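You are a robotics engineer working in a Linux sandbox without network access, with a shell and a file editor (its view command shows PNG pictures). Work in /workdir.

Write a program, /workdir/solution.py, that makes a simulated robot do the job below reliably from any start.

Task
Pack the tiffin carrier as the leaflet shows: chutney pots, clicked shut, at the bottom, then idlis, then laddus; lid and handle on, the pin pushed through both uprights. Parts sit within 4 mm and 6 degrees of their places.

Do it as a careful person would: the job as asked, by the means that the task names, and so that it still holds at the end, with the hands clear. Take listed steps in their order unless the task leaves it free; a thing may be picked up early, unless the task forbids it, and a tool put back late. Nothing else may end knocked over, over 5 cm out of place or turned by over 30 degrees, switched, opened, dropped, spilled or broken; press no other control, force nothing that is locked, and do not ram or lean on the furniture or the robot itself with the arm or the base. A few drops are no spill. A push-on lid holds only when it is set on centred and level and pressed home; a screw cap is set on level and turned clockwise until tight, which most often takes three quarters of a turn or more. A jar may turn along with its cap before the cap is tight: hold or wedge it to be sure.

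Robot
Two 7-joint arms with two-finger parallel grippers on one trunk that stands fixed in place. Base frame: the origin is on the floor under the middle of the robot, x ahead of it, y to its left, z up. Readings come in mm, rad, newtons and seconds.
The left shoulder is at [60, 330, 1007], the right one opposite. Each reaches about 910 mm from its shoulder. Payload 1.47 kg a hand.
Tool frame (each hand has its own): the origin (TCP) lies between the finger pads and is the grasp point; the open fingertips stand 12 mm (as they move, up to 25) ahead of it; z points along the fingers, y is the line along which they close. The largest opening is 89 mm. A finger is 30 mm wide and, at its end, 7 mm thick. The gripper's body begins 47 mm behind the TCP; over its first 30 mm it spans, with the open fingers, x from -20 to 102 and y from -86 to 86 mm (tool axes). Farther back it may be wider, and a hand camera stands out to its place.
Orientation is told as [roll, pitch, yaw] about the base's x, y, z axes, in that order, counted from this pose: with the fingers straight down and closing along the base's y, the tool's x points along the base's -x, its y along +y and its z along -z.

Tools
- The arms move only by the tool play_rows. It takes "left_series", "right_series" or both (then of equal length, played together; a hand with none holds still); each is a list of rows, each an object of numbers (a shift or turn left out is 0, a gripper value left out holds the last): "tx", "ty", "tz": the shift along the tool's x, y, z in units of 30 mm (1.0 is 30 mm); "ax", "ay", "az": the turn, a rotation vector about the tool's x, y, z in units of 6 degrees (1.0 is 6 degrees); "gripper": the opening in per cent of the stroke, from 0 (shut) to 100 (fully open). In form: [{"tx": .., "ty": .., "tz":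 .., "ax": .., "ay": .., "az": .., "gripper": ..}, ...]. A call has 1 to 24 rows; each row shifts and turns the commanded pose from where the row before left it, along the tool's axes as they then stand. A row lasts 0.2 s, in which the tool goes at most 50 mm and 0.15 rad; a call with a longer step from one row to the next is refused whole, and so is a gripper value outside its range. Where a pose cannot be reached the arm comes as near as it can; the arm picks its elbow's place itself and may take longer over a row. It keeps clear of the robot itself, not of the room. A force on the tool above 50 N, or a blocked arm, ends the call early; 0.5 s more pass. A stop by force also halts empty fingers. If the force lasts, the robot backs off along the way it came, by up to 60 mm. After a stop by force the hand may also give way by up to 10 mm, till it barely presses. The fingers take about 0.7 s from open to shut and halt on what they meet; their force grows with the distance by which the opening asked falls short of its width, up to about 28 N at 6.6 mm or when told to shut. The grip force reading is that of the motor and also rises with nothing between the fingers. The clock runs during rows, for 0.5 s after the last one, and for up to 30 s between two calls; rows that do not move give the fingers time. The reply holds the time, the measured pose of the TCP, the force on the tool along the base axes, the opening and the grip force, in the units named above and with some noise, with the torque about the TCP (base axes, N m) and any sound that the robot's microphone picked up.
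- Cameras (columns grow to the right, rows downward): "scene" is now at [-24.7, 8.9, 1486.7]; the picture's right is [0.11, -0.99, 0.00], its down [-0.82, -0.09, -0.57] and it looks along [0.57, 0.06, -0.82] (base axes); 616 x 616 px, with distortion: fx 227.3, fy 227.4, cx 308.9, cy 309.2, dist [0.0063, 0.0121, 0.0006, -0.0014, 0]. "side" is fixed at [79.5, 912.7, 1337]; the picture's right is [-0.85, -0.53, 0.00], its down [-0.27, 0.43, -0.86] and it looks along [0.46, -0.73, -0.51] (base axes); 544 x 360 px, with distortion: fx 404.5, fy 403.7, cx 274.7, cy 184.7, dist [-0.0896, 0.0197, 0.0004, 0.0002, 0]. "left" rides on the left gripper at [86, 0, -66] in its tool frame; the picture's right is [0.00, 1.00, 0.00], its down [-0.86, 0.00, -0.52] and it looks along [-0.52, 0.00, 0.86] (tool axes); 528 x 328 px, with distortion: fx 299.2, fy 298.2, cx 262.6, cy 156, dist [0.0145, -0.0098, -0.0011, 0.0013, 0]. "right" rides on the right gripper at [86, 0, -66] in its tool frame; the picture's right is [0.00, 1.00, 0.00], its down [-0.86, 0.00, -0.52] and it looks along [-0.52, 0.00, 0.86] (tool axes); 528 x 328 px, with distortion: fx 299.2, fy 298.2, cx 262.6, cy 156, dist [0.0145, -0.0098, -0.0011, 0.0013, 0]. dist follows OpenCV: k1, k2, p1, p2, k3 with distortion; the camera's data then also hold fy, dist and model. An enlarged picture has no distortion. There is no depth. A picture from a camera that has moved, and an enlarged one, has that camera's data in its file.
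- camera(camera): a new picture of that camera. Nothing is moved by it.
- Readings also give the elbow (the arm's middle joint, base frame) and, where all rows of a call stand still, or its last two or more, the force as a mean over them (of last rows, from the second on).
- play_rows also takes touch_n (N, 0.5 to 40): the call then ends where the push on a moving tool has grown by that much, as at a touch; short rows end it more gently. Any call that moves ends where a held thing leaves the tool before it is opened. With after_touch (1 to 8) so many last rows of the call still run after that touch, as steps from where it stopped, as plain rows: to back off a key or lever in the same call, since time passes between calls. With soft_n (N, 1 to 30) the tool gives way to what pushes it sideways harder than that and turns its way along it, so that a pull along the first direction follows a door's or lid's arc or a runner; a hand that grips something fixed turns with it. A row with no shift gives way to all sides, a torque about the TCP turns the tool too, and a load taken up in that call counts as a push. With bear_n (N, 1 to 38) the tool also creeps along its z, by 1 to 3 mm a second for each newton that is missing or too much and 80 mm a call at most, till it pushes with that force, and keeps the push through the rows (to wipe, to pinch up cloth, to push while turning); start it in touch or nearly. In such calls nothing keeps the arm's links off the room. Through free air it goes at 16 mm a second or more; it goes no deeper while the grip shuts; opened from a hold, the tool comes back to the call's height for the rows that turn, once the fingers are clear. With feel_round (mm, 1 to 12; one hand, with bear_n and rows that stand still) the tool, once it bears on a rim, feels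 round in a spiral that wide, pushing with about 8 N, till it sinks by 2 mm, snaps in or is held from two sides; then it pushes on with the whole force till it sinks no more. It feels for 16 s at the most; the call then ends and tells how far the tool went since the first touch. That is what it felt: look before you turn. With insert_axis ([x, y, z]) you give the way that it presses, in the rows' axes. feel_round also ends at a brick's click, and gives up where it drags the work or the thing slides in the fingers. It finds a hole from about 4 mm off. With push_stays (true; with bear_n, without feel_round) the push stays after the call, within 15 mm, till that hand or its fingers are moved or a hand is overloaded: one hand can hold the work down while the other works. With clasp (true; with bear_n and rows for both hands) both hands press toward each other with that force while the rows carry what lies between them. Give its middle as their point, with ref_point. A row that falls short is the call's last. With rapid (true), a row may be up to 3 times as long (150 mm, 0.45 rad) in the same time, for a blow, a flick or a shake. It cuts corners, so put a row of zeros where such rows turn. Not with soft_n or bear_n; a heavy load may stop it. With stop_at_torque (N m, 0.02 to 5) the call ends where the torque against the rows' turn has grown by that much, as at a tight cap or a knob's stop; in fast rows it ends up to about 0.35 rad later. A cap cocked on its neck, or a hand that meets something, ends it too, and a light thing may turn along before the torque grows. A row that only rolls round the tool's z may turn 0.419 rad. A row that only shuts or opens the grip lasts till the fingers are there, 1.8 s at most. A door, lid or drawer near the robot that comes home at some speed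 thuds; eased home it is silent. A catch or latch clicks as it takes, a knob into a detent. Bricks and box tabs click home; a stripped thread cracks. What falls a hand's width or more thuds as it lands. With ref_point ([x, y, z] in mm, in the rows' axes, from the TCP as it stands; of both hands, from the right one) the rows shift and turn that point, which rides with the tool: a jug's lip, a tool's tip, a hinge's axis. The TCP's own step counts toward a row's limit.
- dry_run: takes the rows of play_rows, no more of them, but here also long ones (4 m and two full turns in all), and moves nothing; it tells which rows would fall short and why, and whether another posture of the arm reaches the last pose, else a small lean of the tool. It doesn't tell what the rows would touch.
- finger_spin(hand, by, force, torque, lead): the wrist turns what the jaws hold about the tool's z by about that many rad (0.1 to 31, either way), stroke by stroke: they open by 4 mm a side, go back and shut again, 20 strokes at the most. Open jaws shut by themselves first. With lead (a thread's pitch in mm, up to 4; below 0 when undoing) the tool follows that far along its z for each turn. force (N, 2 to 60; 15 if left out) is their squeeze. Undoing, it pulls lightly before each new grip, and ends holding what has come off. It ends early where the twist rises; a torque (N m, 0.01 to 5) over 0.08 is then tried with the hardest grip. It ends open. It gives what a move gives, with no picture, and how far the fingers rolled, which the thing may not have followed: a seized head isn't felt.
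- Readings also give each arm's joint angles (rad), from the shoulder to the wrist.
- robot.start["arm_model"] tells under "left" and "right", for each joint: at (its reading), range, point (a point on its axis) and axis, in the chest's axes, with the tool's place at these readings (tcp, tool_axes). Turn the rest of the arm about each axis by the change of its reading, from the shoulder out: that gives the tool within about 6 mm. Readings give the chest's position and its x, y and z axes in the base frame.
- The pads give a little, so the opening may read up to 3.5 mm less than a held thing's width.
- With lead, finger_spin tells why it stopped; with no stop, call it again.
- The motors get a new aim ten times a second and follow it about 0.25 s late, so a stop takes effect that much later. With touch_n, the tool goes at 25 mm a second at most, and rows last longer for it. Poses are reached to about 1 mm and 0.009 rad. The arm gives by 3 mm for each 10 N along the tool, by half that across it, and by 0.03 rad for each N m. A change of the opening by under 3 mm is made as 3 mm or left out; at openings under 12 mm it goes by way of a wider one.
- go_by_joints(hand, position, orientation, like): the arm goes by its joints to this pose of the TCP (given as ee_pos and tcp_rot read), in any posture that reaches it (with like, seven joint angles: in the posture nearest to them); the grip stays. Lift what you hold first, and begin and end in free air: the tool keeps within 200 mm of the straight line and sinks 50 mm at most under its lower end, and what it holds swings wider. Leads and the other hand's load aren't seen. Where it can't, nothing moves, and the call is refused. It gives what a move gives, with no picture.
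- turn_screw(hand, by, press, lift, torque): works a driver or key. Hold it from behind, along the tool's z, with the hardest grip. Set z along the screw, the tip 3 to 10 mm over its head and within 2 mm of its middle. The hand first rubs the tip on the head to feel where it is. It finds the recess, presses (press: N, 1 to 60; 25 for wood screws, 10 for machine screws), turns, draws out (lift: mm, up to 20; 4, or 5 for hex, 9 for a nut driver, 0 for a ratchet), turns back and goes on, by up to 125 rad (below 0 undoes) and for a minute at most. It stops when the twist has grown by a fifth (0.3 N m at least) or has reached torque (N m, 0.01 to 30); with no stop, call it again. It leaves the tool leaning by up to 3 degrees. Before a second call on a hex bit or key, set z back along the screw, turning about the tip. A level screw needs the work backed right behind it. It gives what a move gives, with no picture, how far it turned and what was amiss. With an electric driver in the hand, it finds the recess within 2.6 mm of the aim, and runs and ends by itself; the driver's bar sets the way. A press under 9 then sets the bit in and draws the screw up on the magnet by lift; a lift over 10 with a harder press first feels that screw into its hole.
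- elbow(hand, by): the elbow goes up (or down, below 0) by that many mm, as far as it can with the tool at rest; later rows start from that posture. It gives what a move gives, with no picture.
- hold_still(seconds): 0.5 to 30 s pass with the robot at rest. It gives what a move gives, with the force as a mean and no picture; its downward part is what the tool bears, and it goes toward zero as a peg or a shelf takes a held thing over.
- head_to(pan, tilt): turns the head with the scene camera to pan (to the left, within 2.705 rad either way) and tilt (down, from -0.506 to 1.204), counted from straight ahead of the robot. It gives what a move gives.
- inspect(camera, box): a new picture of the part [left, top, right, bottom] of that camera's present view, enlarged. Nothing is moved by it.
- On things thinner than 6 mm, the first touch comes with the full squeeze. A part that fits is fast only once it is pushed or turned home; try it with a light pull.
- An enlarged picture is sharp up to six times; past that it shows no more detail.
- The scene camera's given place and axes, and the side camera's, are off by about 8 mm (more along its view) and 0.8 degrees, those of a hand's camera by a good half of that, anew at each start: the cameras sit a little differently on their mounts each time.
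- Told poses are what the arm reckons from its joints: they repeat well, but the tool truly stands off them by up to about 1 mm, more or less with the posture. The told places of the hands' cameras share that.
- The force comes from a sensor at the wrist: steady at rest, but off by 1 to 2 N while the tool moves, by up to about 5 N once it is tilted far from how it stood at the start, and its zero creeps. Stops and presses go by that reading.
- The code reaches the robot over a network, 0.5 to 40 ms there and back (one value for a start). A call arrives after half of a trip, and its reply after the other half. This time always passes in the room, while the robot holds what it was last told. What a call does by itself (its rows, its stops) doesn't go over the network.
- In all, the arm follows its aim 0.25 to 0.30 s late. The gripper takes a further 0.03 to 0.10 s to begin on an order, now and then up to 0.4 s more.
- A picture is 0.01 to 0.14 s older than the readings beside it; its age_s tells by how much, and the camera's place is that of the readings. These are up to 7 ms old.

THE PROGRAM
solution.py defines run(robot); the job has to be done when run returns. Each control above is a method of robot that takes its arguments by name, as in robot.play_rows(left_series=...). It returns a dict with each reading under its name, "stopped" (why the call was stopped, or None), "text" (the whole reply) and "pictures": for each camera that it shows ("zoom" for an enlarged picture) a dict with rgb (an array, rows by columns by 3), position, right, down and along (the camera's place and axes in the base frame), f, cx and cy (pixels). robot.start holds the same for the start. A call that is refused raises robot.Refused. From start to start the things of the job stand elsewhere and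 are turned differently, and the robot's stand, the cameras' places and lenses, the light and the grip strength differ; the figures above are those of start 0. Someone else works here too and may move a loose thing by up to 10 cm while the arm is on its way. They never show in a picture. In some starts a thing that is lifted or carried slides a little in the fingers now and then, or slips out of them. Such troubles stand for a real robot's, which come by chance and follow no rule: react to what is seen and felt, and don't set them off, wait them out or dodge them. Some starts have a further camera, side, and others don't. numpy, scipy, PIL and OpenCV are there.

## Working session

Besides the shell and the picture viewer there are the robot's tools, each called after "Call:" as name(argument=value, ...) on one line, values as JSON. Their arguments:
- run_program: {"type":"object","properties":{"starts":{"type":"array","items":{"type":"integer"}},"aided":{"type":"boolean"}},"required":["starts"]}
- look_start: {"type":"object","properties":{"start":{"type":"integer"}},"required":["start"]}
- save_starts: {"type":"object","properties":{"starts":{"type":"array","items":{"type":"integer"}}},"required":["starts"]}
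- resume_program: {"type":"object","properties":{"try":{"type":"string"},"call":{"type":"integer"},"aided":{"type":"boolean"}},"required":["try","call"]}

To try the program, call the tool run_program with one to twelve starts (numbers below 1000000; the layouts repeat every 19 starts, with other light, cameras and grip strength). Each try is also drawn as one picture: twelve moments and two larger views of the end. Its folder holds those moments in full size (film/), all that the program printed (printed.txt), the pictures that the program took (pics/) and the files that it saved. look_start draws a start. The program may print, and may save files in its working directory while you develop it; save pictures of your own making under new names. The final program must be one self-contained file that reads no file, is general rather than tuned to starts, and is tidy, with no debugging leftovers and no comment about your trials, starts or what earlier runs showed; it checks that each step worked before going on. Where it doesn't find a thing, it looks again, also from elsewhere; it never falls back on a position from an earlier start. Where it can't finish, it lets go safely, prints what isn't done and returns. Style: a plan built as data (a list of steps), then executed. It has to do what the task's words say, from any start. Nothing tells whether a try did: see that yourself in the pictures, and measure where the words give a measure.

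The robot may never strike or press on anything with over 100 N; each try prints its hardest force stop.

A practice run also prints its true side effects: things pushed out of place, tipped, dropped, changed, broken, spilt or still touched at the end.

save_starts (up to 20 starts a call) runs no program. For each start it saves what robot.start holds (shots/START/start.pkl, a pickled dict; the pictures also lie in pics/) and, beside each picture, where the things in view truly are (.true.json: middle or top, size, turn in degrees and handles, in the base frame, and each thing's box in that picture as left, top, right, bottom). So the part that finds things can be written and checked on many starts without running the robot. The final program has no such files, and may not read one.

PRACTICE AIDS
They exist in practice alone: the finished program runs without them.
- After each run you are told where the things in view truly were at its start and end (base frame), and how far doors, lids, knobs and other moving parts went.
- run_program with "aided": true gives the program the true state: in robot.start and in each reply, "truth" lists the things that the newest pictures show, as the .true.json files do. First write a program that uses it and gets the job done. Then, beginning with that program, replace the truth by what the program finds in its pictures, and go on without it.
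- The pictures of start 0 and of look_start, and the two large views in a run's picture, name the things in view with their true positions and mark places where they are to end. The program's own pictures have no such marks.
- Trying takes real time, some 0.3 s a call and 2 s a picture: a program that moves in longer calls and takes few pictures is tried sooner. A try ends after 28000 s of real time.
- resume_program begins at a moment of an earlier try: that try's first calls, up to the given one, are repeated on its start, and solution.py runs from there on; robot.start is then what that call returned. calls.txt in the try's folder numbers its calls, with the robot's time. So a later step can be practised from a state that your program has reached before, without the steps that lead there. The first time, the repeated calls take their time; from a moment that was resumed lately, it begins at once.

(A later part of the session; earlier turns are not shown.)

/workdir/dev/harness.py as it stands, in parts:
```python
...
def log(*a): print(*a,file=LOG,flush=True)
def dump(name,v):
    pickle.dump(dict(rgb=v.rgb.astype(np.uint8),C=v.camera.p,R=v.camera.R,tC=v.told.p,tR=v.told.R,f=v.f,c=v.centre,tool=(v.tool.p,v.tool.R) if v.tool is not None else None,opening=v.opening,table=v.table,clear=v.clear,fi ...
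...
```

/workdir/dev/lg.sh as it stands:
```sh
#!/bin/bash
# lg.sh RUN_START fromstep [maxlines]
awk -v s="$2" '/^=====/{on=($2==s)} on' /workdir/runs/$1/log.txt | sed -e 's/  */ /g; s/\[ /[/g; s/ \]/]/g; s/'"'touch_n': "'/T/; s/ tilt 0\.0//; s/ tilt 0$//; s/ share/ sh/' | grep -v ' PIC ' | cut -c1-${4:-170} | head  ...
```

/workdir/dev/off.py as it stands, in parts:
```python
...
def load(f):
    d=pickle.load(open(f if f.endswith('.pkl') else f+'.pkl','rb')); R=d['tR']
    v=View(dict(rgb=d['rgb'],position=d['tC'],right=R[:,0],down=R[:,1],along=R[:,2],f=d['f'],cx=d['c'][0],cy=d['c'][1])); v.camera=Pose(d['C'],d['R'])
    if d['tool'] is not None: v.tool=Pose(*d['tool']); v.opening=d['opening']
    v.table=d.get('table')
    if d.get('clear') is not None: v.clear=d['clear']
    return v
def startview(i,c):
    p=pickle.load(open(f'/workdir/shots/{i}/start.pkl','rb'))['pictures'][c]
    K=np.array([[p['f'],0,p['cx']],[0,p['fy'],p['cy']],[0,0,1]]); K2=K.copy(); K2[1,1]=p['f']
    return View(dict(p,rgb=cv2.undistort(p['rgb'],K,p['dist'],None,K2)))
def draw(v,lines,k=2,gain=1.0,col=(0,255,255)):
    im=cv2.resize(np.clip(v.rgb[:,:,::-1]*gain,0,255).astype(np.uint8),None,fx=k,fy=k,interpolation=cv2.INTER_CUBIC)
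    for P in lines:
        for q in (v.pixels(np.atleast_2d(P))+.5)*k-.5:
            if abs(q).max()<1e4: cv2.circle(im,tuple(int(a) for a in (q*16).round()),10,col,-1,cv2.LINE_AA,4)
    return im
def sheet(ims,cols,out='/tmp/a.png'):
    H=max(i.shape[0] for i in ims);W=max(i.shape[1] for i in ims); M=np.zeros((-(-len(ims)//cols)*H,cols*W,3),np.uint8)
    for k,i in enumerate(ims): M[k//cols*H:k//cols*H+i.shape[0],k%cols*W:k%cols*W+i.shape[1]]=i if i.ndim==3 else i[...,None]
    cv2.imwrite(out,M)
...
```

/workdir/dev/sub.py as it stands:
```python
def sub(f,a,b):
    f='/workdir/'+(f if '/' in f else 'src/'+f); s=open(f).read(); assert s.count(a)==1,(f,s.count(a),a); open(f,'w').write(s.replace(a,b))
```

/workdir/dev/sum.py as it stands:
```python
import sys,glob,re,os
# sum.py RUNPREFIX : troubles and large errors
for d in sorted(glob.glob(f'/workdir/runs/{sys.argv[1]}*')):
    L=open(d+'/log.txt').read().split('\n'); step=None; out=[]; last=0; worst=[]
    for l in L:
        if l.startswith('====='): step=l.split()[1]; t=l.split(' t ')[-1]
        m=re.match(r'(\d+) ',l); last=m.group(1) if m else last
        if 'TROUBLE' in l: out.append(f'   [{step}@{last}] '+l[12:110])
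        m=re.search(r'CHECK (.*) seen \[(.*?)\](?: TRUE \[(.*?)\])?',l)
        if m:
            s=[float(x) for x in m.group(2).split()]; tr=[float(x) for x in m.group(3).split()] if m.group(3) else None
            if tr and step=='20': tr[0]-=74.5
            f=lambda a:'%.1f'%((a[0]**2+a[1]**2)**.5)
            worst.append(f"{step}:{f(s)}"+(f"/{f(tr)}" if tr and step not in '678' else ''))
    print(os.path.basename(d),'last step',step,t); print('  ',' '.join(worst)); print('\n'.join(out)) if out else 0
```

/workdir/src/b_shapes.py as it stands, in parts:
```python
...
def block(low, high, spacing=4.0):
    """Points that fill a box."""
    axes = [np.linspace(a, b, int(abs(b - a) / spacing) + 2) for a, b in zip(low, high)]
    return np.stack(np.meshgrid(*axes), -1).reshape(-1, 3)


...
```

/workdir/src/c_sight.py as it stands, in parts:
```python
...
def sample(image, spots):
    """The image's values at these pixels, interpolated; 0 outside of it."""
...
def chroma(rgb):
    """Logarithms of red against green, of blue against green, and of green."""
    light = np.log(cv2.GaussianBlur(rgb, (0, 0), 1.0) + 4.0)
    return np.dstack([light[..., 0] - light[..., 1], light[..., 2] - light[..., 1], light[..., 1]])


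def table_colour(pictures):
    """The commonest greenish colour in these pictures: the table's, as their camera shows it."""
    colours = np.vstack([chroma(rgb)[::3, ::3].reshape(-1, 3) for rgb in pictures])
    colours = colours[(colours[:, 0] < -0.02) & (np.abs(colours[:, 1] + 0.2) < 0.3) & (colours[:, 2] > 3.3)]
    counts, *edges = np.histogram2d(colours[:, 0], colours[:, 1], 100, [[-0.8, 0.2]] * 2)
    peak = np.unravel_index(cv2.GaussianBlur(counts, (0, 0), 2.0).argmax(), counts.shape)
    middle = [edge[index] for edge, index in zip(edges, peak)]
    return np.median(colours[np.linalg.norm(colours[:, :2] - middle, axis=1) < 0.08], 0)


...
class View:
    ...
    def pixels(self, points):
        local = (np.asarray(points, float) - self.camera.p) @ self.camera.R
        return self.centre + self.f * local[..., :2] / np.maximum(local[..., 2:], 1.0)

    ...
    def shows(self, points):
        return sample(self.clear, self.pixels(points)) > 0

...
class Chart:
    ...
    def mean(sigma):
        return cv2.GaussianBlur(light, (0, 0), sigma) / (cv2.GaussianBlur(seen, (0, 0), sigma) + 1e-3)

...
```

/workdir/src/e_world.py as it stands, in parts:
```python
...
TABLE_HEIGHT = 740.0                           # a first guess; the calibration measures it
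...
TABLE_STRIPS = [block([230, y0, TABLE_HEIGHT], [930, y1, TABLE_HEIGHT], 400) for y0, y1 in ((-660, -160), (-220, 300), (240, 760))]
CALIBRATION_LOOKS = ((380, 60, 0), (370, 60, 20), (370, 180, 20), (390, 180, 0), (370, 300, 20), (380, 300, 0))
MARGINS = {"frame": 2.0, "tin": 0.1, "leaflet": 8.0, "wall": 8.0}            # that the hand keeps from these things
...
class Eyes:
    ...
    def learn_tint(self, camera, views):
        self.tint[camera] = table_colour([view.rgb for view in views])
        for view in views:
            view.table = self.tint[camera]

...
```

```bash
cd /workdir; cat > /tmp/c2.py <<'E'
exec(open('/workdir/dev/off.py').read())
np.set_printoptions(precision=3)
vs=[load('/workdir/runs/062_start126/v/%03d.pkl'%n) for n in (5,6,7)]
c=np.vstack([chroma(v.rgb)[::3,::3].reshape(-1,3) for v in vs]); print(table_colour([v.rgb for v in vs]))
colours=c[(c[:, 0] < -0.02) & (np.abs(c[:, 1] + 0.2) < 0.3) & (c[:, 2] > 3.3)]; print(len(c),len(colours),np.percentile(colours,[5,25,50,75,95],axis=0))
for v in vs: print(chroma(v.rgb)[300:340,280:320].mean((0,1)),v.rgb.shape)
sheet([draw(v,[],0.7) for v in vs],3)
E
python3 /tmp/c2.py; head -20 runs/062_start126/log.txt | cut -c1-150
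```

```text
[-0.051  0.015  4.195]
127308 141 [[-0.11  -0.132  3.871]
 [-0.071 -0.035  4.095]
 [-0.05   0.022  4.197]
 [-0.033  0.068  4.248]
 [-0.021  0.096  4.34 ]]
[ 0.233 -0.346  4.397] (616, 616, 3)
[ 0.039 -0.362  4.298] (616, 616, 3)
[ 0.067 -0.312  4.562] (616, 616, 3)
===== 0 look at the table try 0 call 0 t 0 cpu 1
1 play r 18  t 4.2 [ 379.5 -340.9 1200.5] [-120.1   -0.1   -0.1] F [-0.2  0.   0. ] w 88.7 0.2 E-12,-340,1296 
2 play l 19  t 8.6 [ 379.8  339.7 1201.1] [120.   0.   0.] F [-0.1  0.  -0.2] w 88.7 0.0 E-12,312,1294 
3 head_to {'pan': 0.1, 'tilt': 0.95}
4 hold [0.1, 0.1, -0.1] 0.2 [-0.2, 0.0, -0.1] 0.0 
5 PIC scene
6 PIC scene
7 PIC scene
8 PIC scene
!!! TROUBLE the table is not in sight
===== 0 look at the table try 1 call 8 t 11.1 cpu 1
9 PIC scene
10 PIC scene
11 PIC scene
!!! TROUBLE the table is not in sight
===== 0 look at the table try 2 call 11 t 11.1 cpu 1
12 PIC scene
13 PIC scene
14 PIC scene
!!! TROUBLE the table is not in sight
```

View /tmp/a.png

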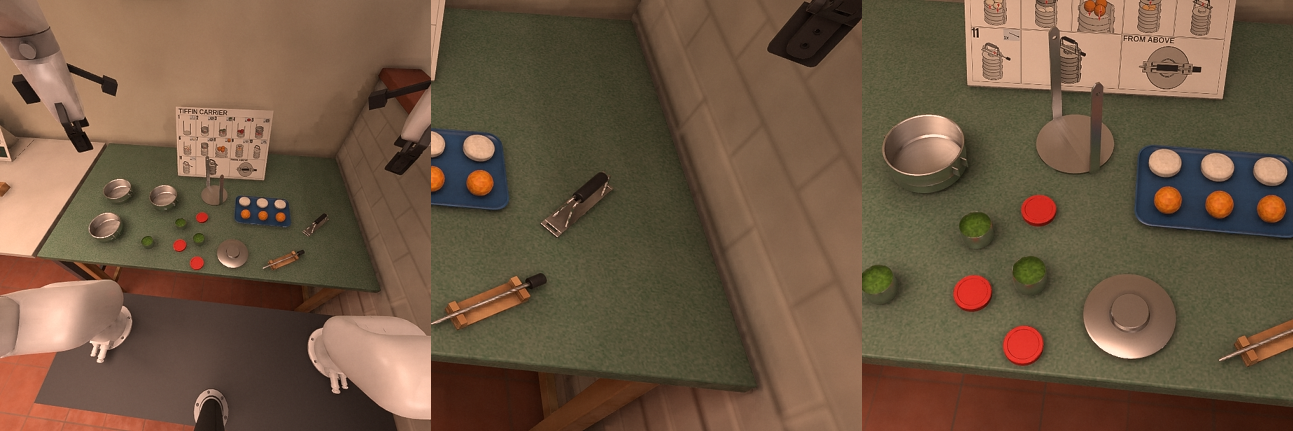

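Call:
save_starts(starts=[300,301,302,303,304,305,306,307,308,309,310,311,312,313,314,315,316,317,318,319])

```text
shots/300: start.pkl, pics/000_scene.true.json, pics/000_right.true.json, pics/000_left.true.json, pics/000_side.true.json
shots/301: start.pkl, pics/000_scene.true.json, pics/000_right.true.json, pics/000_left.true.json, pics/000_side.true.json
shots/302: start.pkl, pics/000_scene.true.json, pics/000_right.true.json, pics/000_left.true.json, pics/000_side.true.json
shots/303: start.pkl, pics/000_scene.true.json, pics/000_right.true.json, pics/000_left.true.json, pics/000_side.true.json
shots/304: start.pkl, pics/000_scene.true.json, pics/000_right.true.json, pics/000_left.true.json, pics/000_side.true.json
shots/305: start.pkl, pics/000_scene.true.json, pics/000_right.true.json, pics/000_left.true.json, pics/000_side.true.json
shots/306: start.pkl, pics/000_scene.true.json, pics/000_right.true.json, pics/000_left.true.json, pics/000_side.true.json
shots/307: start.pkl, pics/000_scene.true.json, pics/000_right.true.json, pics/000_left.true.json, pics/000_side.true.json
shots/308: start.pkl, pics/000_scene.true.json, pics/000_right.true.json, pics/000_left.true.json, pics/000_side.true.json
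shots/309: start.pkl, pics/000_scene.true.json, pics/000_right.true.json, pics/000_left.true.json, pics/000_side.true.json
shots/310: start.pkl, pics/000_scene.true.json, pics/000_right.true.json, pics/000_left.true.json, pics/000_side.true.json
shots/311: start.pkl, pics/000_scene.true.json, pics/000_right.true.json, pics/000_left.true.json, pics/000_side.true.json
shots/312: start.pkl, pics/000_scene.true.json, pics/000_right.true.json, pics/000_left.true.json, pics/000_side.true.json
shots/313: start.pkl, pics/000_scene.true.json, pics/000_right.true.json, pics/000_left.true.json, pics/000_side.true.json
shots/314: start.pkl, pics/000_scene.true.json, pics/000_right.true.json, pics/000_left.true.json, pics/000_side.true.json
shots/315: start.pkl, pics/000_scene.true.json, pics/000_right.true.json, pics/000_left.true.json, pics/000_side.true.json
shots/316: start.pkl, pics/000_scene.true.json, pics/000_right.true.json, pics/000_left.true.json, pics/000_side.true.json
shots/317: start.pkl, pics/000_scene.true.json, pics/000_right.true.json, pics/000_left.true.json, pics/000_side.true.json
shots/318: start.pkl, pics/000_scene.true.json, pics/000_right.true.json, pics/000_left.true.json, pics/000_side.true.json
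shots/319: start.pkl, pics/000_scene.true.json, pics/000_right.true.json, pics/000_left.true.json, pics/000_side.true.json
```

```bash
cd /workdir; ls shots | wc -l; ls shots | tr '\n' ' '
```

```text
79
0 1 10 103 11 111 12 13 14 15 16 17 18 19 2 3 300 301 302 303 304 305 306 307 308 309 310 311 312 313 314 315 316 317 318 319 38 39 4 40 41 42 43 44 45 46 47 48 49 5 50 51 52 53 54 55 56 57 58 59 6 60 61 62 63 64 65 66 67 7 73 76 77 8 84 9 92 95 96 
```

Call:
save_starts(starts=[320,321,322,323,324,325,326,327,328,329,330,331,332,333,334,335,336,337,338,339])

```text
shots/320: start.pkl, pics/000_scene.true.json, pics/000_right.true.json, pics/000_left.true.json, pics/000_side.true.json
shots/321: start.pkl, pics/000_scene.true.json, pics/000_right.true.json, pics/000_left.true.json, pics/000_side.true.json
shots/322: start.pkl, pics/000_scene.true.json, pics/000_right.true.json, pics/000_left.true.json, pics/000_side.true.json
shots/323: start.pkl, pics/000_scene.true.json, pics/000_right.true.json, pics/000_left.true.json, pics/000_side.true.json
shots/324: start.pkl, pics/000_scene.true.json, pics/000_right.true.json, pics/000_left.true.json, pics/000_side.true.json
shots/325: start.pkl, pics/000_scene.true.json, pics/000_right.true.json, pics/000_left.true.json, pics/000_side.true.json
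shots/326: start.pkl, pics/000_scene.true.json, pics/000_right.true.json, pics/000_left.true.json, pics/000_side.true.json
shots/327: start.pkl, pics/000_scene.true.json, pics/000_right.true.json, pics/000_left.true.json, pics/000_side.true.json
shots/328: start.pkl, pics/000_scene.true.json, pics/000_right.true.json, pics/000_left.true.json, pics/000_side.true.json
shots/329: start.pkl, pics/000_scene.true.json, pics/000_right.true.json, pics/000_left.true.json, pics/000_side.true.json
shots/330: start.pkl, pics/000_scene.true.json, pics/000_right.true.json, pics/000_left.true.json, pics/000_side.true.json
shots/331: start.pkl, pics/000_scene.true.json, pics/000_right.true.json, pics/000_left.true.json, pics/000_side.true.json
shots/332: start.pkl, pics/000_scene.true.json, pics/000_right.true.json, pics/000_left.true.json, pics/000_side.true.json
shots/333: start.pkl, pics/000_scene.true.json, pics/000_right.true.json, pics/000_left.true.json, pics/000_side.true.json
shots/334: start.pkl, pics/000_scene.true.json, pics/000_right.true.json, pics/000_left.true.json, pics/000_side.true.json
shots/335: start.pkl, pics/000_scene.true.json, pics/000_right.true.json, pics/000_left.true.json, pics/000_side.true.json
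shots/336: start.pkl, pics/000_scene.true.json, pics/000_right.true.json, pics/000_left.true.json, pics/000_side.true.json
shots/337: start.pkl, pics/000_scene.true.json, pics/000_right.true.json, pics/000_left.true.json, pics/000_side.true.json
shots/338: start.pkl, pics/000_scene.true.json, pics/000_right.true.json, pics/000_left.true.json, pics/000_side.true.json
shots/339: start.pkl, pics/000_scene.true.json, pics/000_right.true.json, pics/000_left.true.json, pics/000_side.true.json
```

Call:
save_starts(starts=[340,341,342,343,344,345,346,347,348,349,350,351,352,353,354,355,356,357,358,359])

```text
shots/340: start.pkl, pics/000_scene.true.json, pics/000_right.true.json, pics/000_left.true.json, pics/000_side.true.json
shots/341: start.pkl, pics/000_scene.true.json, pics/000_right.true.json, pics/000_left.true.json, pics/000_side.true.json
shots/342: start.pkl, pics/000_scene.true.json, pics/000_right.true.json, pics/000_left.true.json, pics/000_side.true.json
shots/343: start.pkl, pics/000_scene.true.json, pics/000_right.true.json, pics/000_left.true.json, pics/000_side.true.json
shots/344: start.pkl, pics/000_scene.true.json, pics/000_right.true.json, pics/000_left.true.json, pics/000_side.true.json
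shots/345: start.pkl, pics/000_scene.true.json, pics/000_right.true.json, pics/000_left.true.json, pics/000_side.true.json
shots/346: start.pkl, pics/000_scene.true.json, pics/000_right.true.json, pics/000_left.true.json, pics/000_side.true.json
shots/347: start.pkl, pics/000_scene.true.json, pics/000_right.true.json, pics/000_left.true.json, pics/000_side.true.json
shots/348: start.pkl, pics/000_scene.true.json, pics/000_right.true.json, pics/000_left.true.json, pics/000_side.true.json
shots/349: start.pkl, pics/000_scene.true.json, pics/000_right.true.json, pics/000_left.true.json, pics/000_side.true.json
shots/350: start.pkl, pics/000_scene.true.json, pics/000_right.true.json, pics/000_left.true.json, pics/000_side.true.json
shots/351: start.pkl, pics/000_scene.true.json, pics/000_right.true.json, pics/000_left.true.json, pics/000_side.true.json
shots/352: start.pkl, pics/000_scene.true.json, pics/000_right.true.json, pics/000_left.true.json, pics/000_side.true.json
shots/353: start.pkl, pics/000_scene.true.json, pics/000_right.true.json, pics/000_left.true.json, pics/000_side.true.json
shots/354: start.pkl, pics/000_scene.true.json, pics/000_right.true.json, pics/000_left.true.json, pics/000_side.true.json
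shots/355: start.pkl, pics/000_scene.true.json, pics/000_right.true.json, pics/000_left.true.json, pics/000_side.true.json
shots/356: start.pkl, pics/000_scene.true.json, pics/000_right.true.json, pics/000_left.true.json, pics/000_side.true.json
shots/357: start.pkl, pics/000_scene.true.json, pics/000_right.true.json, pics/000_left.true.json, pics/000_side.true.json
shots/358: start.pkl, pics/000_scene.true.json, pics/000_right.true.json, pics/000_left.true.json, pics/000_side.true.json
shots/359: start.pkl, pics/000_scene.true.json, pics/000_right.true.json, pics/000_left.true.json, pics/000_side.true.json
```

Call:
save_starts(starts=[360,361,362,363,364,365,366,367,368,369,370,371,372,373,374,375,376,377,378,126])

```text
shots/360: start.pkl, pics/000_scene.true.json, pics/000_right.true.json, pics/000_left.true.json, pics/000_side.true.json
shots/361: start.pkl, pics/000_scene.true.json, pics/000_right.true.json, pics/000_left.true.json, pics/000_side.true.json
shots/362: start.pkl, pics/000_scene.true.json, pics/000_right.true.json, pics/000_left.true.json, pics/000_side.true.json
shots/363: start.pkl, pics/000_scene.true.json, pics/000_right.true.json, pics/000_left.true.json, pics/000_side.true.json
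shots/364: start.pkl, pics/000_scene.true.json, pics/000_right.true.json, pics/000_left.true.json, pics/000_side.true.json
shots/365: start.pkl, pics/000_scene.true.json, pics/000_right.true.json, pics/000_left.true.json, pics/000_side.true.json
shots/366: start.pkl, pics/000_scene.true.json, pics/000_right.true.json, pics/000_left.true.json, pics/000_side.true.json
shots/367: start.pkl, pics/000_scene.true.json, pics/000_right.true.json, pics/000_left.true.json, pics/000_side.true.json
shots/368: start.pkl, pics/000_scene.true.json, pics/000_right.true.json, pics/000_left.true.json, pics/000_side.true.json
shots/369: start.pkl, pics/000_scene.true.json, pics/000_right.true.json, pics/000_left.true.json, pics/000_side.true.json
shots/370: start.pkl, pics/000_scene.true.json, pics/000_right.true.json, pics/000_left.true.json, pics/000_side.true.json
shots/371: start.pkl, pics/000_scene.true.json, pics/000_right.true.json, pics/000_left.true.json, pics/000_side.true.json
shots/372: start.pkl, pics/000_scene.true.json, pics/000_right.true.json, pics/000_left.true.json, pics/000_side.true.json
shots/373: start.pkl, pics/000_scene.true.json, pics/000_right.true.json, pics/000_left.true.json, pics/000_side.true.json
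shots/374: start.pkl, pics/000_scene.true.json, pics/000_right.true.json, pics/000_left.true.json, pics/000_side.true.json
shots/375: start.pkl, pics/000_scene.true.json, pics/000_right.true.json, pics/000_left.true.json, pics/000_side.true.json
shots/376: start.pkl, pics/000_scene.true.json, pics/000_right.true.json, pics/000_left.true.json, pics/000_side.true.json
shots/377: start.pkl, pics/000_scene.true.json, pics/000_right.true.json, pics/000_left.true.json, pics/000_side.true.json
shots/378: start.pkl, pics/000_scene.true.json, pics/000_right.true.json, pics/000_left.true.json, pics/000_side.true.json
shots/126: start.pkl, pics/000_scene.true.json, pics/000_right.true.json, pics/000_left.true.json, pics/000_side.true.json
```

```bash
cd /workdir; cat > /tmp/c3.py <<'E'
exec(open('/workdir/dev/off.py').read())
np.set_printoptions(precision=2,suppress=True,linewidth=200)
R={}
G=np.array([[x,y,740.] for x in np.arange(420,800,6) for y in np.arange(-400,520,6)])
def mode(c):
    counts,*e=np.histogram2d(c[:,0],c[:,1],100,[[-0.8,0.4]]*2)
    pk=np.unravel_index(cv2.GaussianBlur(counts,(0,0),2.0).argmax(),counts.shape); m=[a[i] for a,i in zip(e,pk)]
    k=np.linalg.norm(c[:,:2]-m,axis=1)<0.08
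    return np.median(c[k],0),k.mean()
for i in sorted(map(int,os.listdir('/workdir/shots'))):
    for c in ('scene','left','right'):
        v=startview(i,c); P=G[v.shows(G)]
        if len(P)<300: continue
        t,sh=mode(sample(chroma(v.rgb),v.pixels(P)))
        raw=pickle.load(open(f'/workdir/shots/{i}/start.pkl','rb'))['pictures'][c]['rgb'].astype(np.float32)
        d=raw[...,0]-raw[...,1]; n=np.median(np.abs(d-cv2.blur(d,(3,3))))
        L=raw.mean(-1); e1=np.abs(cv2.Laplacian(cv2.GaussianBlur(L,(0,0),0.7),-1)); e2=np.abs(cv2.Laplacian(cv2.GaussianBlur(L,(0,0),2),-1))
        R[i,c]=(*t,sh,n,np.percentile(e1,99.5)/np.percentile(e2,99.5))
pickle.dump(R,open('/tmp/casts.pkl','wb'))
for c in ('scene','left','right'):
    K=[k for k in R if k[1]==c]; A=np.array([R[k] for k in K]); print(c,len(K))
    for j,name in enumerate(('r','b','g','share','noise','sharp')):
        o=np.argsort(A[:,j]); print('  ',name,np.percentile(A[:,j],[5,50,95]),'low',[(K[k][0],round(float(A[k,j]),2)) for k in o[:4]],'high',[(K[k][0],round(float(A[k,j]),2)) for k in o[-4:]])
E
python3 /tmp/c3.py
```

```text
scene 139
   r [-0.23 -0.17 -0.11] low [(306, -0.41), (370, -0.29), (4, -0.26), (316, -0.25)] high [(1, -0.09), (39, -0.09), (42, -0.07), (126, 0.06)]
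   b [-0.28 -0.22 -0.16] low [(126, -0.33), (333, -0.31), (41, -0.3), (19, -0.29)] high [(316, -0.15), (348, -0.14), (346, -0.11), (306, -0.04)]
   g [4.27 4.46 4.6 ] low [(326, 3.97), (366, 4.15), (41, 4.2), (364, 4.2)] high [(363, 4.62), (77, 4.63), (8, 4.63), (58, 4.7)]
   share [0.53 0.59 0.66] low [(73, 0.47), (321, 0.5), (310, 0.5), (329, 0.51)] high [(1, 0.67), (369, 0.68), (46, 0.69), (361, 0.71)]
   noise [0.33 0.44 0.78] low [(320, 0.33), (350, 0.33), (330, 0.33), (349, 0.33)] high [(361, 0.89), (373, 0.89), (365, 0.89), (332, 0.89)]
   sharp [3.96 4.54 5.57] low [(43, 3.79), (336, 3.85), (323, 3.89), (326, 3.91)] high [(378, 5.62), (349, 5.68), (15, 5.77), (375, 5.91)]
left 139
   r [-0.25 -0.17 -0.11] low [(338, -0.34), (111, -0.32), (11, -0.29), (316, -0.28)] high [(331, -0.09), (345, -0.08), (46, -0.08), (371, -0.04)]
   b [-0.29 -0.22 -0.13] low [(46, -0.3), (371, -0.3), (323, -0.29), (331, -0.29)] high [(314, -0.12), (64, -0.12), (338, -0.1), (111, -0.1)]
   g [4.4  4.59 4.78] low [(52, 4.2), (335, 4.25), (306, 4.27), (326, 4.31)] high [(57, 4.89), (111, 4.91), (58, 4.94), (39, 4.94)]
   share [0.54 0.62 0.67] low [(345, 0.5), (326, 0.52), (364, 0.52), (371, 0.52)] high [(95, 0.68), (311, 0.68), (374, 0.69), (325, 0.69)]
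   noise [0.33 0.56 0.78] low [(44, 0.33), (323, 0.33), (366, 0.33), (51, 0.33)] high [(0, 0.78), (302, 0.89), (377, 0.89), (308, 0.89)]
   sharp [3.28 4.49 5.89] low [(51, 3.12), (18, 3.16), (65, 3.18), (360, 3.18)] high [(67, 6.19), (341, 6.38), (311, 6.43), (303, 6.83)]
right 133
   r [-0.22 -0.16 -0.09] low [(111, -0.24), (348, -0.24), (56, -0.23), (55, -0.23)] high [(103, -0.02), (1, 0.08), (38, 0.08), (331, 0.09)]
   b [-0.28 -0.22 -0.15] low [(345, -0.3), (325, -0.29), (315, -0.29), (15, -0.28)] high [(314, -0.13), (1, -0.13), (348, -0.12), (103, -0.07)]
   g [4.37 4.62 4.78] low [(52, 4.29), (38, 4.3), (307, 4.33), (41, 4.34)] high [(314, 4.88), (319, 4.88), (339, 4.88), (39, 4.95)]
   share [0.44 0.59 0.66] low [(350, 0.13), (305, 0.14), (8, 0.17), (46, 0.2)] high [(84, 0.67), (1, 0.96), (103, 1.0), (331, 1.0)]
   noise [0.33 0.44 0.78] low [(305, 0.33), (361, 0.33), (1, 0.33), (307, 0.33)] high [(346, 0.78), (321, 0.89), (61, 0.89), (353, 0.89)]
   sharp [3.06 4.15 5.67] low [(362, 2.77), (332, 2.86), (15, 2.89), (77, 2.95)] high [(126, 5.81), (53, 6.02), (309, 6.1), (64, 6.44)]
```

```bash
cd /workdir; sed -n '126,163p;192,203p;252,340p' src/c_sight.py; grep -n "^def block" -A10 src/b_shapes.py
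```

```text
    def trace(self, points, directions):
        """Pixels of outline samples, and the unit normals there."""
        spots = self.pixels(points)
        ahead = self.pixels(points + 0.05 * directions) - spots + 1e-9
        return spots, unit(ahead[..., ::-1] * [1, -1])


class Chart:
    """A grid over the table: columns run along x, rows along y."""

    def __init__(self, low, high, scale):
        self.low, self.scale = np.array(low[:2], float), scale
        self.shape = tuple(np.ceil((np.array(high[:2]) - self.low) / scale).astype(int)[::-1])

    @staticmethod
    def around(place, radius, scale):
        return Chart(np.array(place[:2]) - radius, np.array(place[:2]) + radius, scale)

    def place(self, cell, z):
        flat = self.low + self.scale * np.asarray(cell, float)
        return np.concatenate([flat, np.full_like(flat[..., :1], z)], -1)

    def grid(self, z):
        return self.place(np.dstack(np.meshgrid(np.arange(self.shape[1]), np.arange(self.shape[0]))), z)


def disc_kernel(radius):
    size = 2 * int(round(radius)) + 1
    return cv2.getStructuringElement(cv2.MORPH_ELLIPSE, (size, size))


# ---------------------------------------------------------------- fitting outlines

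ON_TABLE = (20, 20, 0, 0, 0, 10)               # how freely a fit may shift (mm) and turn (degrees)
UNTURNED = (20, 20, 0, 0, 0, 0)


def nearest_edges(view, samples, pose, reach):
    """For each outline sample: its pixel, its normal, how far off the edge lies, and how clear that edge is."""
    spots, normals = view.trace(pose(samples[:, :3]), samples[:, 3:6] @ pose.R.T)
    offsets = np.arange(-np.ceil(reach) - 0.5, np.ceil(reach) + 0.6, 0.5)
    profile = view.contrast(spots[:, None] + offsets[:, None] * normals[:, None], normals[:, None], 1.0)
    before, here, after = profile[:, :-2], profile[:, 1:-1], profile[:, 2:]
    peaks = np.where((here > before) & (here >= after), np.tanh(here / 3.0) ** 2, 0.0)
    pick = (np.arange(len(spots)), (peaks * (1 + 0.1 * np.log1p(here)) / (1 + (offsets[1:-1] / reach) ** 2 * 2)).argmax(1))
    fine = 0.25 * (before[pick] - after[pick]) / np.minimum(before[pick] - 2 * here[pick] + after[pick], -1e-6)
    return spots, normals, offsets[1:-1][pick[1]] + np.clip(fine, -0.25, 0.25), peaks[pick]




def same_spots(first, second, reach, half=22):
    """Pairs of chart cells at which two speckle images show the same patch."""
    pairs, edge = [], half + reach
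    for row, column in itertools.product(*(range(edge, n - edge, 32) for n in first[0].shape)):
        patch = np.s_[row - half:row + half + 1, column - half:column + half + 1]
        if min(first[1][patch].mean(), second[1][patch].mean()) < 0.9:
            continue
        surround = second[0][row - edge:row + edge + 1, column - edge:column + edge + 1]
        match = cv2.matchTemplate(surround, first[0][patch], cv2.TM_CCOEFF_NORMED)
        _, best, _, (u, v) = cv2.minMaxLoc(match)
        if best > 0.35 and 0 < min(u, v) and max(u, v) < 2 * reach:
            below = np.array([match[v, u - 1], match[v - 1, u]])
            above = np.array([match[v, u + 1], match[v + 1, u]])
            peak = np.array([u, v]) + 0.5 * (below - above) / (below - 2 * best + above)
            pairs.append([[column, row], peak - reach + [column, row]])
    return np.array(pairs, float).reshape(-1, 2, 2)


def mounting_by_fingers(view, first_time):
    """How a hand camera sits on its mount, shifted and rolled so that it shows its fingertips where they are."""
    outline, pose = finger_outline(view.opening), view.tool
    if first_time:
        pose = search(view, outline, [pose], square(15, 1.5, view.camera.R.T * [[1], [1], [2]]))
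    pivot = Pose(pose([0, 0, tip_ahead(view.opening)]), view.camera.R)
    pose, support, _ = fit([view], outline, pose, (20, 20, 20, 0, 0, 1), 1.5, 0.3, pivot)
    if support < 0.5:
        raise Trouble("a hand camera does not show its fingers clearly")
    return view.told.inverse() * view.tool * pose.inverse() * view.camera


def align(pairs, target, apply, guess, spread, reach, radius=260.0):
    """Finds the values for which the pairs of views agree on the table round target.

    apply(values) sets the views' cameras accordingly and returns the table's height.
    """
    def misfit(values):
        z = apply(values)
        gaps = [(a.on_plane(here, z) - b.on_plane(there, z))[:, :2].ravel() for a, b, here, there in links]
        return np.concatenate(gaps + [values / spread])

    chart, height, links = Chart.around(target, radius, 1.15), apply(guess), []
    textures = {view: speckle(view, chart, height) for view in set(itertools.chain(*pairs))}
    for a, b in pairs:
        spots = chart.place(same_spots(textures[a], textures[b], reach), height)
        if len(spots) > 3:
            links.append((a, b, a.pixels(spots[:, 0]), b.pixels(spots[:, 1])))
    if len(links) < 4:
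        raise Trouble("too little of the table was seen to calibrate a camera")
    for scale in (6.0, 2.0, 0.7):
        guess = least_squares(misfit, guess, loss="cauchy", f_scale=scale).x
    if np.median(np.abs(misfit(guess))) > 2.0:
        raise Trouble("the views of the table do not agree")
    return guess


def calibrate_hand(views, fingers, target):
    """How a hand camera sits on its mount, and the table's height.

    The view of the fingers fixes the camera's place and roll; views of one spot from several sides fix where it looks.
    """
    def apply(values):
        swing = Pose(tips, Rotation.from_rotvec([*values[:2] / 300.0, 0.0]).as_matrix()) * Pose(-tips)
        for view in [*views, fingers]:
            view.camera = view.told * swing * mounting
        return target[2] + values[2]

    tips, found = fingers.told.inverse()(fingers.tool([0, 0, tip_ahead(fingers.opening)])), np.zeros(3)
    for reach in (20, 7):
        mounting = mounting_by_fingers(fingers, first_time=reach > 7)
        found = align(list(itertools.combinations(views, 2)), target, apply, found * [0, 0, 1], 10.0, reach)
        height = apply(found)
    return fingers.told.inverse() * fingers.camera, height


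def calibrate_head(tiles, views, target):
    """How the head camera sits on its mount, from what it shares with calibrated views."""
    def apply(values):
        for tile in tiles:
            tile.camera = tile.told * Pose(values[:3], Rotation.from_rotvec(values[3:] / 600.0).as_matrix())
        return target[2]

    found = np.zeros(6)
    for reach in (36, 7):
        found = align(list(itertools.product(tiles, views)), target, apply, found, 8.0, reach, 520.0)
    apply(found)
    return tiles[0].told.inverse() * tiles[0].camera
96:def block(low, high, spacing=4.0):
97-    """Points that fill a box."""
98-    axes = [np.linspace(a, b, int(abs(b - a) / spacing) + 2) for a, b in zip(low, high)]
99-    return np.stack(np.meshgrid(*axes), -1).reshape(-1, 3)
100-
101-
102-def bun(radius, height, fullness):
103-    """Points on a round piece of food."""
104-    levels = [circle(1.0, np.sin(a), 0.17) * [np.cos(a) ** fullness, np.cos(a) ** fullness, 1]
105-              for a in np.linspace(-1.5, 1.5, 19)]
106-    return np.vstack(levels) * [radius, radius, height / 2] + height / 2 * UP
```

```bash
cd /workdir; cat > /tmp/e1.py <<'E'
exec(open('/workdir/dev/sub.py').read())
sub('c_sight.py','''def table_colour(pictures):
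    """The commonest greenish colour in these pictures: the table's, as their camera shows it."""
    colours = np.vstack([chroma(rgb)[::3, ::3].reshape(-1, 3) for rgb in pictures])
    colours = colours[(colours[:, 0] < -0.02) & (np.abs(colours[:, 1] + 0.2) < 0.3) & (colours[:, 2] > 3.3)]
    counts, *edges = np.histogram2d(colours[:, 0], colours[:, 1], 100, [[-0.8, 0.2]] * 2)
''','''def commonest_colour(views, spots):
    """The chroma that these views show at most of the spots."""
    pixels = [(view, view.pixels(spots[view.shows(spots)])) for view in views]
    colours = np.vstack([sample(chroma(view.rgb), shown) for view, shown in pixels if len(shown)])
    counts, *edges = np.histogram2d(colours[:, 0], colours[:, 1], 160, [[-1.0, 0.6]] * 2)
''')
sub('e_world.py','''        self.tint[camera] = table_colour([view.rgb for view in views])
''','''        self.tint[camera] = commonest_colour(views, TABLE_MIDDLE)
''')
sub('e_world.py','''CALIBRATION_LOOKS =''','''TABLE_MIDDLE = block([420, -400, TABLE_HEIGHT], [800, 520, TABLE_HEIGHT], 5.0)
CALIBRATION_LOOKS =''')
E
python3 /tmp/e1.py; cat > /tmp/c1.py <<'E'
exec(open('/workdir/dev/off.py').read())
import re
out=[]
for r in sorted(glob.glob('/workdir/runs/05[3-4]*')+glob.glob('/workdir/runs/062*')):
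    if not os.path.exists(r+'/log.txt'): continue
    P=[m.groups() for l in open(r+'/log.txt') if (m:=re.match(r'(\d+) PIC (scene|left|right)',l))]
    for cam,k in (('scene',[1,2,3]),('left',[0,2,3,4,5,6]),('right',[0,2,3,4,5,6])):
        ns=[n for n,c in P if c==cam]
        if not ns: continue
        vs=[load(r+'/v/%03d.pkl'%int(ns[j])) for j in k]
        for v in vs: v.clear[3:-3,3:-3]=1
        t=commonest_colour(vs,TABLE_MIDDLE); out.append((r[-3:],cam,*(t-vs[0].table)))
A=np.array([o[2:] for o in out]); np.set_printoptions(precision=3,suppress=True); print(np.percentile(A,[0,5,50,95,100],axis=0)); print([o for o in out if abs(o[2])>0.02 or abs(o[3])>0.02])
E
python3 /tmp/c1.py; python3 dev/sum.py 062 2>&1 | tail -30 | cut -c1-200
```

```text
[[-0.016 -0.319 -0.15 ]
 [-0.013 -0.015 -0.109]
 [-0.003 -0.002 -0.023]
 [ 0.001  0.004  0.046]
 [ 0.095  0.013  0.257]]
[('126', 'scene', np.float32(0.09523511), np.float32(-0.31856745), np.float32(0.2567296))]
   2:0.7/1.0 3:0.7/0.4 4:0.7/1.5 5:0.5/0.6 6:2.1 6:1.9 6:1.6 7:1.8 8:1.6 10:0.8/1.0 11:0.4/0.7 12:0.1/0.3 13:0.9/1.4 14:0.3/1.0 15:0.2/0.4 16:0.1/0.8 17:0.8/1.1 18:0.3/1.0 19:1.0/1.0 20:1.0/1.3
   [3@100] the pot slipped from the fingers
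   [6@224] the cap is not seen to sit in its place
062_start128 last step 21 979.0 cpu 73
   2:0.8/0.0 3:0.6/0.9 4:0.4/0.4 5:1.2/0.9 6:1.7 7:0.9 8:1.3 10:0.7/1.0 11:1.2/0.7 12:0.6/1.2 13:0.5/0.9 14:1.3/1.0 15:0.6/0.2 16:0.7/1.4 17:0.8/2.1 18:0.8/1.0 19:1.0/1.0 20:1.0/0.3
062_start129 last step 21 967.4 cpu 76
   2:0.1/1.4 3:0.5/0.9 4:0.9/1.7 5:0.4/0.9 6:0.9 7:0.8 8:1.2 10:0.5/1.0 11:0.7/1.5 12:0.4/1.7 13:0.1/0.9 14:0.5/1.0 15:0.4/1.3 16:0.5/1.4 17:0.6/1.0 18:0.4/0.0 19:0.4/0.0 20:0.1/1.6
062_start130 last step 21 1052.6 cpu 85
   2:0.8/1.4 3:1.0/1.8 4:1.4/1.7 5:1.6/0.9 6:1.2 6:1.3 6:1.7 7:2.1 8:1.3 10:1.1/0.0 11:1.0/1.4 12:0.8/0.6 13:0.6/0.1 14:0.3/0.0 15:0.9/0.4 16:0.9/1.1 17:0.3/0.5 18:1.5/1.0 19:0.3/1.4 20:1.6/1.1
   [6@214] the cap is not seen to sit in its place
062_start131 last step 21 1056.6 cpu 85
   2:0.9/0.0 3:1.3/1.8 4:0.5/0.4 5:0.9/1.0 6:2.7 7:2.8 8:0.8 10:0.5/1.0 11:0.2/1.6 12:0.9/1.7 13:1.4/0.7 14:0.8/0.0 15:0.9/2.0 16:0.5/1.0 17:0.2/1.0 18:0.4/1.0 19:0.3/0.0 20:1.7/1.3
   [7@271] the cap does not go down into its place
062_start132 last step 21 946.5 cpu 83
   2:0.5/1.0 3:0.2/0.5 4:0.6/0.6 5:0.4/1.2 6:1.8 7:1.4 8:1.0 10:0.6/1.0 11:0.1/0.5 12:0.5/1.8 13:0.4/0.9 14:0.9/1.0 15:0.6/1.3 16:0.2/1.1 17:0.5/0.7 18:1.2/2.0 19:0.1/0.0 20:1.2/0.5
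   [12@324] the idli is not where it was
062_start133 last step 21 1090.5 cpu 117
   2:1.4/2.0 3:1.3/0.9 4:0.9/1.1 5:0.2/1.3 6:1.6 7:1.6 8:1.1 10:0.8/1.0 11:1.3/1.9 12:0.9/1.8 13:0.4/0.4 14:0.9/1.0 15:1.1/1.6 16:0.5/1.1 17:0.1/0.7 18:0.3/1.0 19:0.3/0.0 20:0.8/0.3
   [4@128] the pot slid in the fingers
   [5@175] the left hand was stopped on its way: stopped in row 4 (left hand): the held thing left the tool; 
   [12@403] the idli slipped from the fingers
062_start134 last step 21 1170.5 cpu 109
   2:1.8/1.4 3:1.9/1.8 4:1.2/1.4 5:1.6/2.4 6:0.9 7:1.8 8:2.0 8:1.8 8:1.3 10:0.7/0.0 11:0.2/0.9 12:0.9/0.9 13:0.7/0.9 14:0.5/1.0 15:0.8/1.4 16:0.7/0.4 17:0.5/0.8 18:1.1/0.0 19:0.8/1.4 20:1.3/1.5
   [8@287] the cap is not seen to sit in its place
062_start135 last step 21 1099.4 cpu 111
   2:0.8/1.4 3:1.2/1.6 4:0.7/0.6 5:1.8/2.1 6:2.1 7:1.2 8:0.6 10:1.4/1.0 11:0.7/1.5 12:1.0/0.7 13:0.5/0.5 14:1.0/1.0 15:0.1/0.7 16:0.2/0.2 17:0.8/0.4 18:0.7/0.0 19:1.0/1.0 20:1.3/1.5
   [5@151] the fingers did not close on the pot
062_start137 last step 21 1012.2 cpu 99
   2:0.7/1.0 3:1.6/1.8 4:1.4/2.4 5:0.8/2.1 6:1.8 7:1.8 8:1.7 10:0.4/1.4 11:1.1/0.7 12:0.1/1.2 13:0.8/0.7 14:0.7/1.0 15:0.5/0.4 16:0.3/0.6 17:1.1/1.6 18:0.4/0.0 19:0.6/0.0 20:1.3/0.3
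   [7@230] no hand can bring the cap to its place
```

```bash
cd /workdir; dev/lg.sh 062_start130 6 60 170 | grep -v "fit rim\|fit upright"; echo; sed -n '/===== 6/,/TROUBLE/p' runs/062_start130/log.txt | grep "play\|short" | tail -22 | cut -c1-170
```

```text
===== 6 click on cap 1 try 0 call 175 t 292.5 cpu 36
 plan cap [433.7 92.2 740.7] ('left', array([154.1, -8. , 0.]), array([119.8, -8. , 0.]), np.float64(8.2)) 2.0 s
176 play l 12 t 297.9 [439. 90.1 961.2] [154.2 -8.1 0.2] F [0.2 0.3 0.1] w 63.6 0.0 E118,300,1297 
177 play l 6 t 299.7 [438.4 89.9 820.9] [153.8 -8.2 0.] F [0.1 0.2 0.1] w 63.6 0.1 E181,294,1276 
178 hold [-0.1, 0.2, -0.1] 0.1 [0.0, 0.0, -0.1] 0.1 
 fit cap [432.3 92.9 740.7] yaw 94.1 d [-1.4 0.7 0.] sup 0.99 sh 1.00 
 fit cap [432.3 92.9 740.7] yaw 94.1 d [-0.3 0.2 0.] sup 0.99 sh 1.00 
180 play l 10 {T4.0} t 304.2 [437.3 90.4 765.8] [153.8 -8.2 0.] F [-0.1 0.3 0.] w 63.6 0.1 E213,288,1259 
 short -0.3
181 play l 2 t 306.0 [437.1 90.4 765.8] [154.2 -8.1 -0.1] F [-0.1 0.3 -0.1] w 49.6 28.0 E212,287,1258 
182 play l 5 t 307.6 [437.2 90.6 820.7] [154.2 -8.1 -0.1] F [-0.1 0.3 -0.2] w 49.6 28.2 E179,294,1277 
183 play l 6 t 309.4 [437.3 91. 959.2] [154.2 -8.1 0.] F [-0.1 0.5 -0.4] w 49.6 27.7 E117,300,1296 
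184 play l 7 t 311.6 [591.9 53.3 958.5] [120. -8.1 -0.3] F [0. 0.1 0.2] w 49.6 27.4 E259,265,1219 
185 hold [-0.1, 0.2, 0.0] 27.9 [0.2, -0.3, -0.3] 0.0 
 held cap moved [0. 0. 0.] turn [0. -0. -0.] sure 0.90 WAS 
187 hold [0.1, 0.3, 0.1] 27.4 [0.3, -0.4, -0.3] 0.0 
189 play l 5 t 315.5 [591.2 54.1 852.8] [120. -8.2 -0.2] F [-0.2 0.3 -0.1] w 49.6 27.6 E274,267,1203 
190 hold [-0.2, 0.3, 0.0] 27.9 [0.2, -0.3, -0.3] 0.1 
 held cap moved [-0.1 -0. 0.] turn [-0. -0. -0.] sure 0.90 WAS 
192 hold [-0.1, 0.4, -0.1] 28.3 [0.2, -0.2, -0.3] 0.1 
194 hold [-0.3, 0.3, 0.0] 27.7 [0.2, -0.3, -0.2] 0.0 
 fit pot [588.4 58.9 748.7] yaw -75.2 d [-1.1 -0. 0.] sup 0.85 sh 0.89 ERR pot [-0.6 0.9 0.7] -5
 fit pot [588.4 58.8 748.7] yaw -75.2 d [-0.1 0.5 0.] sup 0.86 sh 0.89 ERR pot [-0.6 0.8 0.7] -5
196 play l 1 t 319.9 [592.9 51.4 849.6] [120. -8.1 -0.3] F [-0.2 0.4 0.] w 49.6 28.0 E276,265,1199 
197 play l 14 {T4.0} t 323.2 [591.2 54.2 799.9] [120. -8.2 -0.2] F [-0.2 0. 0.3] w 49.6 27.9 E288,262,1187 ['stopped in row 11 ']
 short 1.1
198 play l 4 t 324.6 [590.7 54.2 799.6] [120.1 -7.9 -0.5] F [0.4 0.6 7.] w 49.6 27.7 E287,264,1188 
199 play l 4 t 326.1 [590.2 54.4 799.5] [120.1 -7.6 -0.7] F [1.9 -0.8 12.8] w 49.6 28.6 E286,265,1190 
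200 play l 4 t 327.5 [590.3 54.4 799.3] [120.1 -7.6 -0.6] F [-0.8 0.5 16.7] w 49.6 28.1 E286,264,1188 
201 play l 4 t 328.9 [590.2 54.5 799.3] [120.1 -7.4 -0.7] F [0.3 -0.7 17.1] w 49.6 28.1 E286,264,1190 
202 play l 4 t 330.3 [590.1 54.7 798.5] [120.1 -7.3 -0.9] F [0.7 -0.3 18.5] w 49.6 27.9 E285,264,1190 
203 play l 4 t 331.7 [589.9 54.7 795.9] [120.2 -7.3 -0.9] F [0.8 -0.1 18.2] w 49.6 27.9 E286,264,1190 
204 play l 4 t 333.1 [589.7 55. 793.4] [120.2 -7.3 -0.8] F [1.2 -0.5 17.2] w 49.3 27.1 E286,265,1188 
205 play l 7 t 335.1 [590.8 53.9 794.5] [120. -8.1 0.] F [-0.2 0.3 -0.1] w 49.3 27.0 E289,263,1185 
206 play l 2 t 336.3 [590.8 53.8 794.6] [120. -8.1 0.] F [-0.3 0.1 0.] w 53.0 0.0 E289,263,1185 
207 play l 5 t 337.9 [591.1 53.7 849.2] [120. -8.1 0.1] F [-0.1 0.2 -0.2] w 53.0 0.1 E275,266,1202 
208 play l 1 t 339.3 [584.8 64.3 863.1] [119.9 -8.1 0.1] F [-0.1 0.1 -0.2] w 0.0 18.8 E266,272,1213 
209 play l 14 {T4.0} t 342.3 [585.1 64.5 814.8] [119.9 -8.2 0.1] F [0.2 -0.1 -0.2] w 0.0 18.6 E278,270,1200 ['stopped in row 9 ']
 short 6.6
210 play l 5 t 343.9 [585.1 64.1 870.1] [119.9 -8.1 0.1] F [0. 0.2 0.] w 0.0 19.2 E263,271,1215 
211 play l 5 t 345.5 [584.1 64. 960.7] [119.9 -8.1 0.1] F [-0.1 0.3 0.] w 0.0 18.3 E248,271,1229 
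212 play l 6 t 347.3 [596.7 40.6 1025.5] [119.7 20. -0.4] F [0. 0.2 -0.1] w 88.7 0.0 E181,310,1277 
213 hold [0.0, 0.2, 0.0] 0.0 [0.1, 0.0, 0.0] 0.1 
 fit pot [632.7 33.6 748.7] yaw -14.8 d [-0.6 -0.9 0.] sup 0.76 sh 1.00 ERR pot [-0.3 -0.4 0.7] 41
 fit pot [632.7 33.6 748.7] yaw -14.8 d [-0.6 -0.9 0.] sup 0.76 sh 1.00 ERR pot [-0.3 -0.4 0.7] 41
 check pack pot 2 seen [1. -0.3 0.] TRUE [1.4 1. 0.] yaw 34.0 tilt 0 
 fit pot [588.7 7.9 748.7] yaw 165.2 d [0.1 -0.3 0.] sup 0.75 sh 1.00 ERR pot [0.7 -0.1 0.7] -21
 fit pot [588.7 7.9 748.7] yaw 165.2 d [0.1 -0.3 0.] sup 0.75 sh 1.00 ERR pot [0.7 -0.1 0.7] -21
 check pack pot 3 seen [-0.4 1.4 0.] TRUE [-0.9 0.4 0.] yaw -84.0 tilt 0 
 fit cap [588.4 59.4 773.7] yaw 60.2 d [1. -0.2 0.] sup 0.84 sh 1.00 
 fit cap [588.5 59.4 773.7] yaw 60.2 d [-0. -0.2 0.] sup 0.83 sh 1.00 

626 play r 5  t 996.0 [ 492.   123.1 1009.7] [-91.8   0.7  -0.1] F [0.3 0.9 0.8] w 33.7 0.1 E222,-209,1225 
627 play r 5  t 997.6 [ 490.2  114.  1024.6] [-99.6  19.6   0.2] F [0.5 0.5 0.7] w 88.7 0.1 E177,-266,1273 
630 play r 9  t 1001.4 [ 396.7 -147.5  992.8] [-75.9   0.1   0. ] F [0.3 0.8 0.6] w 33.7 0.1 E11,-317,1300 
631 play r 14  t 1004.8 [ 443.3 -318.8  824.1] [-102.9   -0.1   -0.3] F [0.4 0.6 1. ] w 33.7 0.2 E103,-327,1301 
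634 play r 10 {'touch_n': 4.0} t 1009.3 [ 442.9 -319.5  769.3] [-102.4    0.    -0.2] F [0.2 0.8 0.8] w 33.7 0.1 E149,-331,1290 
    short 0.6
635 play r 2  t 1010.7 [ 442.8 -319.5  769.3] [-102.4    0.1    0.3] F [0.3 0.7 0.9] w 15.6 28.2 E148,-331,1291 
636 play r 5  t 1012.3 [ 442.8 -319.3  824.6] [-102.4    0.    -0.1] F [0.4 0.8 0.5] w 15.6 28.2 E102,-328,1302 
637 play r 7  t 1014.4 [ 442.3 -319.1  993. ] [-102.4    0.    -0.1] F [0.1 0.7 0. ] w 15.6 27.7 E21,-317,1302 
638 play r 12  t 1017.4 [ 486.4 -117.  1017.3] [-90.8  -0.1   0.4] F [0.2 1.1 0.2] w 15.6 28.0 E104,-306,1299 
640 play r 5  t 1019.3 [ 487.5 -117.5  915.5] [-91.3   0.    0.5] F [0.  1.  0.8] w 15.6 27.7 E130,-303,1294 
642 play l 10  t 1022.3 [ 459.5   71.8 1102.3] [-159.9   29.9   -0.4] F [ 0.1 -0.3 -0.3] w 88.7 0.1 E9,287,1296 
645 play l 10  t 1026.1 [ 379.4  341.5 1200.6] [-119.9    0.1    0.1] F [ 0.  -0.1 -0.2] w 88.7 0.1 E-11,300,1295 
646 play r 1  t 1027.0 [ 486.3 -117.4  915.5] [-91.3   0.    0.5] F [0.2 0.9 0.7] w 15.6 28.1 E129,-304,1294 
648 play r 24 {'touch_n': 2.5} t 1033.5 [488.9 -36.3 916.2] [-91.2   0.    0.5] F [-0.2  1.   0.7] w 15.6 28.2 E165,-285,1281 
649 play r 23 {'touch_n': 2.5} t 1038.7 [490.5  36.4 915.8] [-91.4   0.3   0.3] F [-1.   0.3  0.1] w 15.6 28.2 E199,-259,1259 
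651 play r 2  t 1040.1 [490.5  36.5 915.7] [-91.4   0.3   0.3] F [0.1 0.7 0.8] w 27.2 0.0 E199,-259,1259 
652 play r 5  t 1041.7 [490.2  36.3 971.3] [-91.4   0.3   0.3] F [0.2 0.5 1.2] w 27.2 0.1 E188,-263,1267 
653 play r 1  t 1042.5 [490.9  35.9 993.6] [-91.5   0.3   0.3] F [0.2 0.2 1.1] w 27.2 0.0 E184,-264,1268 
654 play r 14  t 1046.0 [ 379.2 -339.2 1201.2] [-120.     0.3    0. ] F [0.5 1.2 1. ] w 27.2 0.0 E-13,-323,1295 
655 play l 10  t 1048.9 [ 460.2   71.8 1102.8] [-159.8   29.9    0.1] F [ 0.4 -0.1  0. ] w 88.7 0.1 E6,284,1295 
658 play l 10  t 1052.6 [ 379.7  340.3 1199.7] [-119.7    0.     0.1] F [ 0.3  0.  -0.5] w 88.7 0.0 E-11,297,1293 
```

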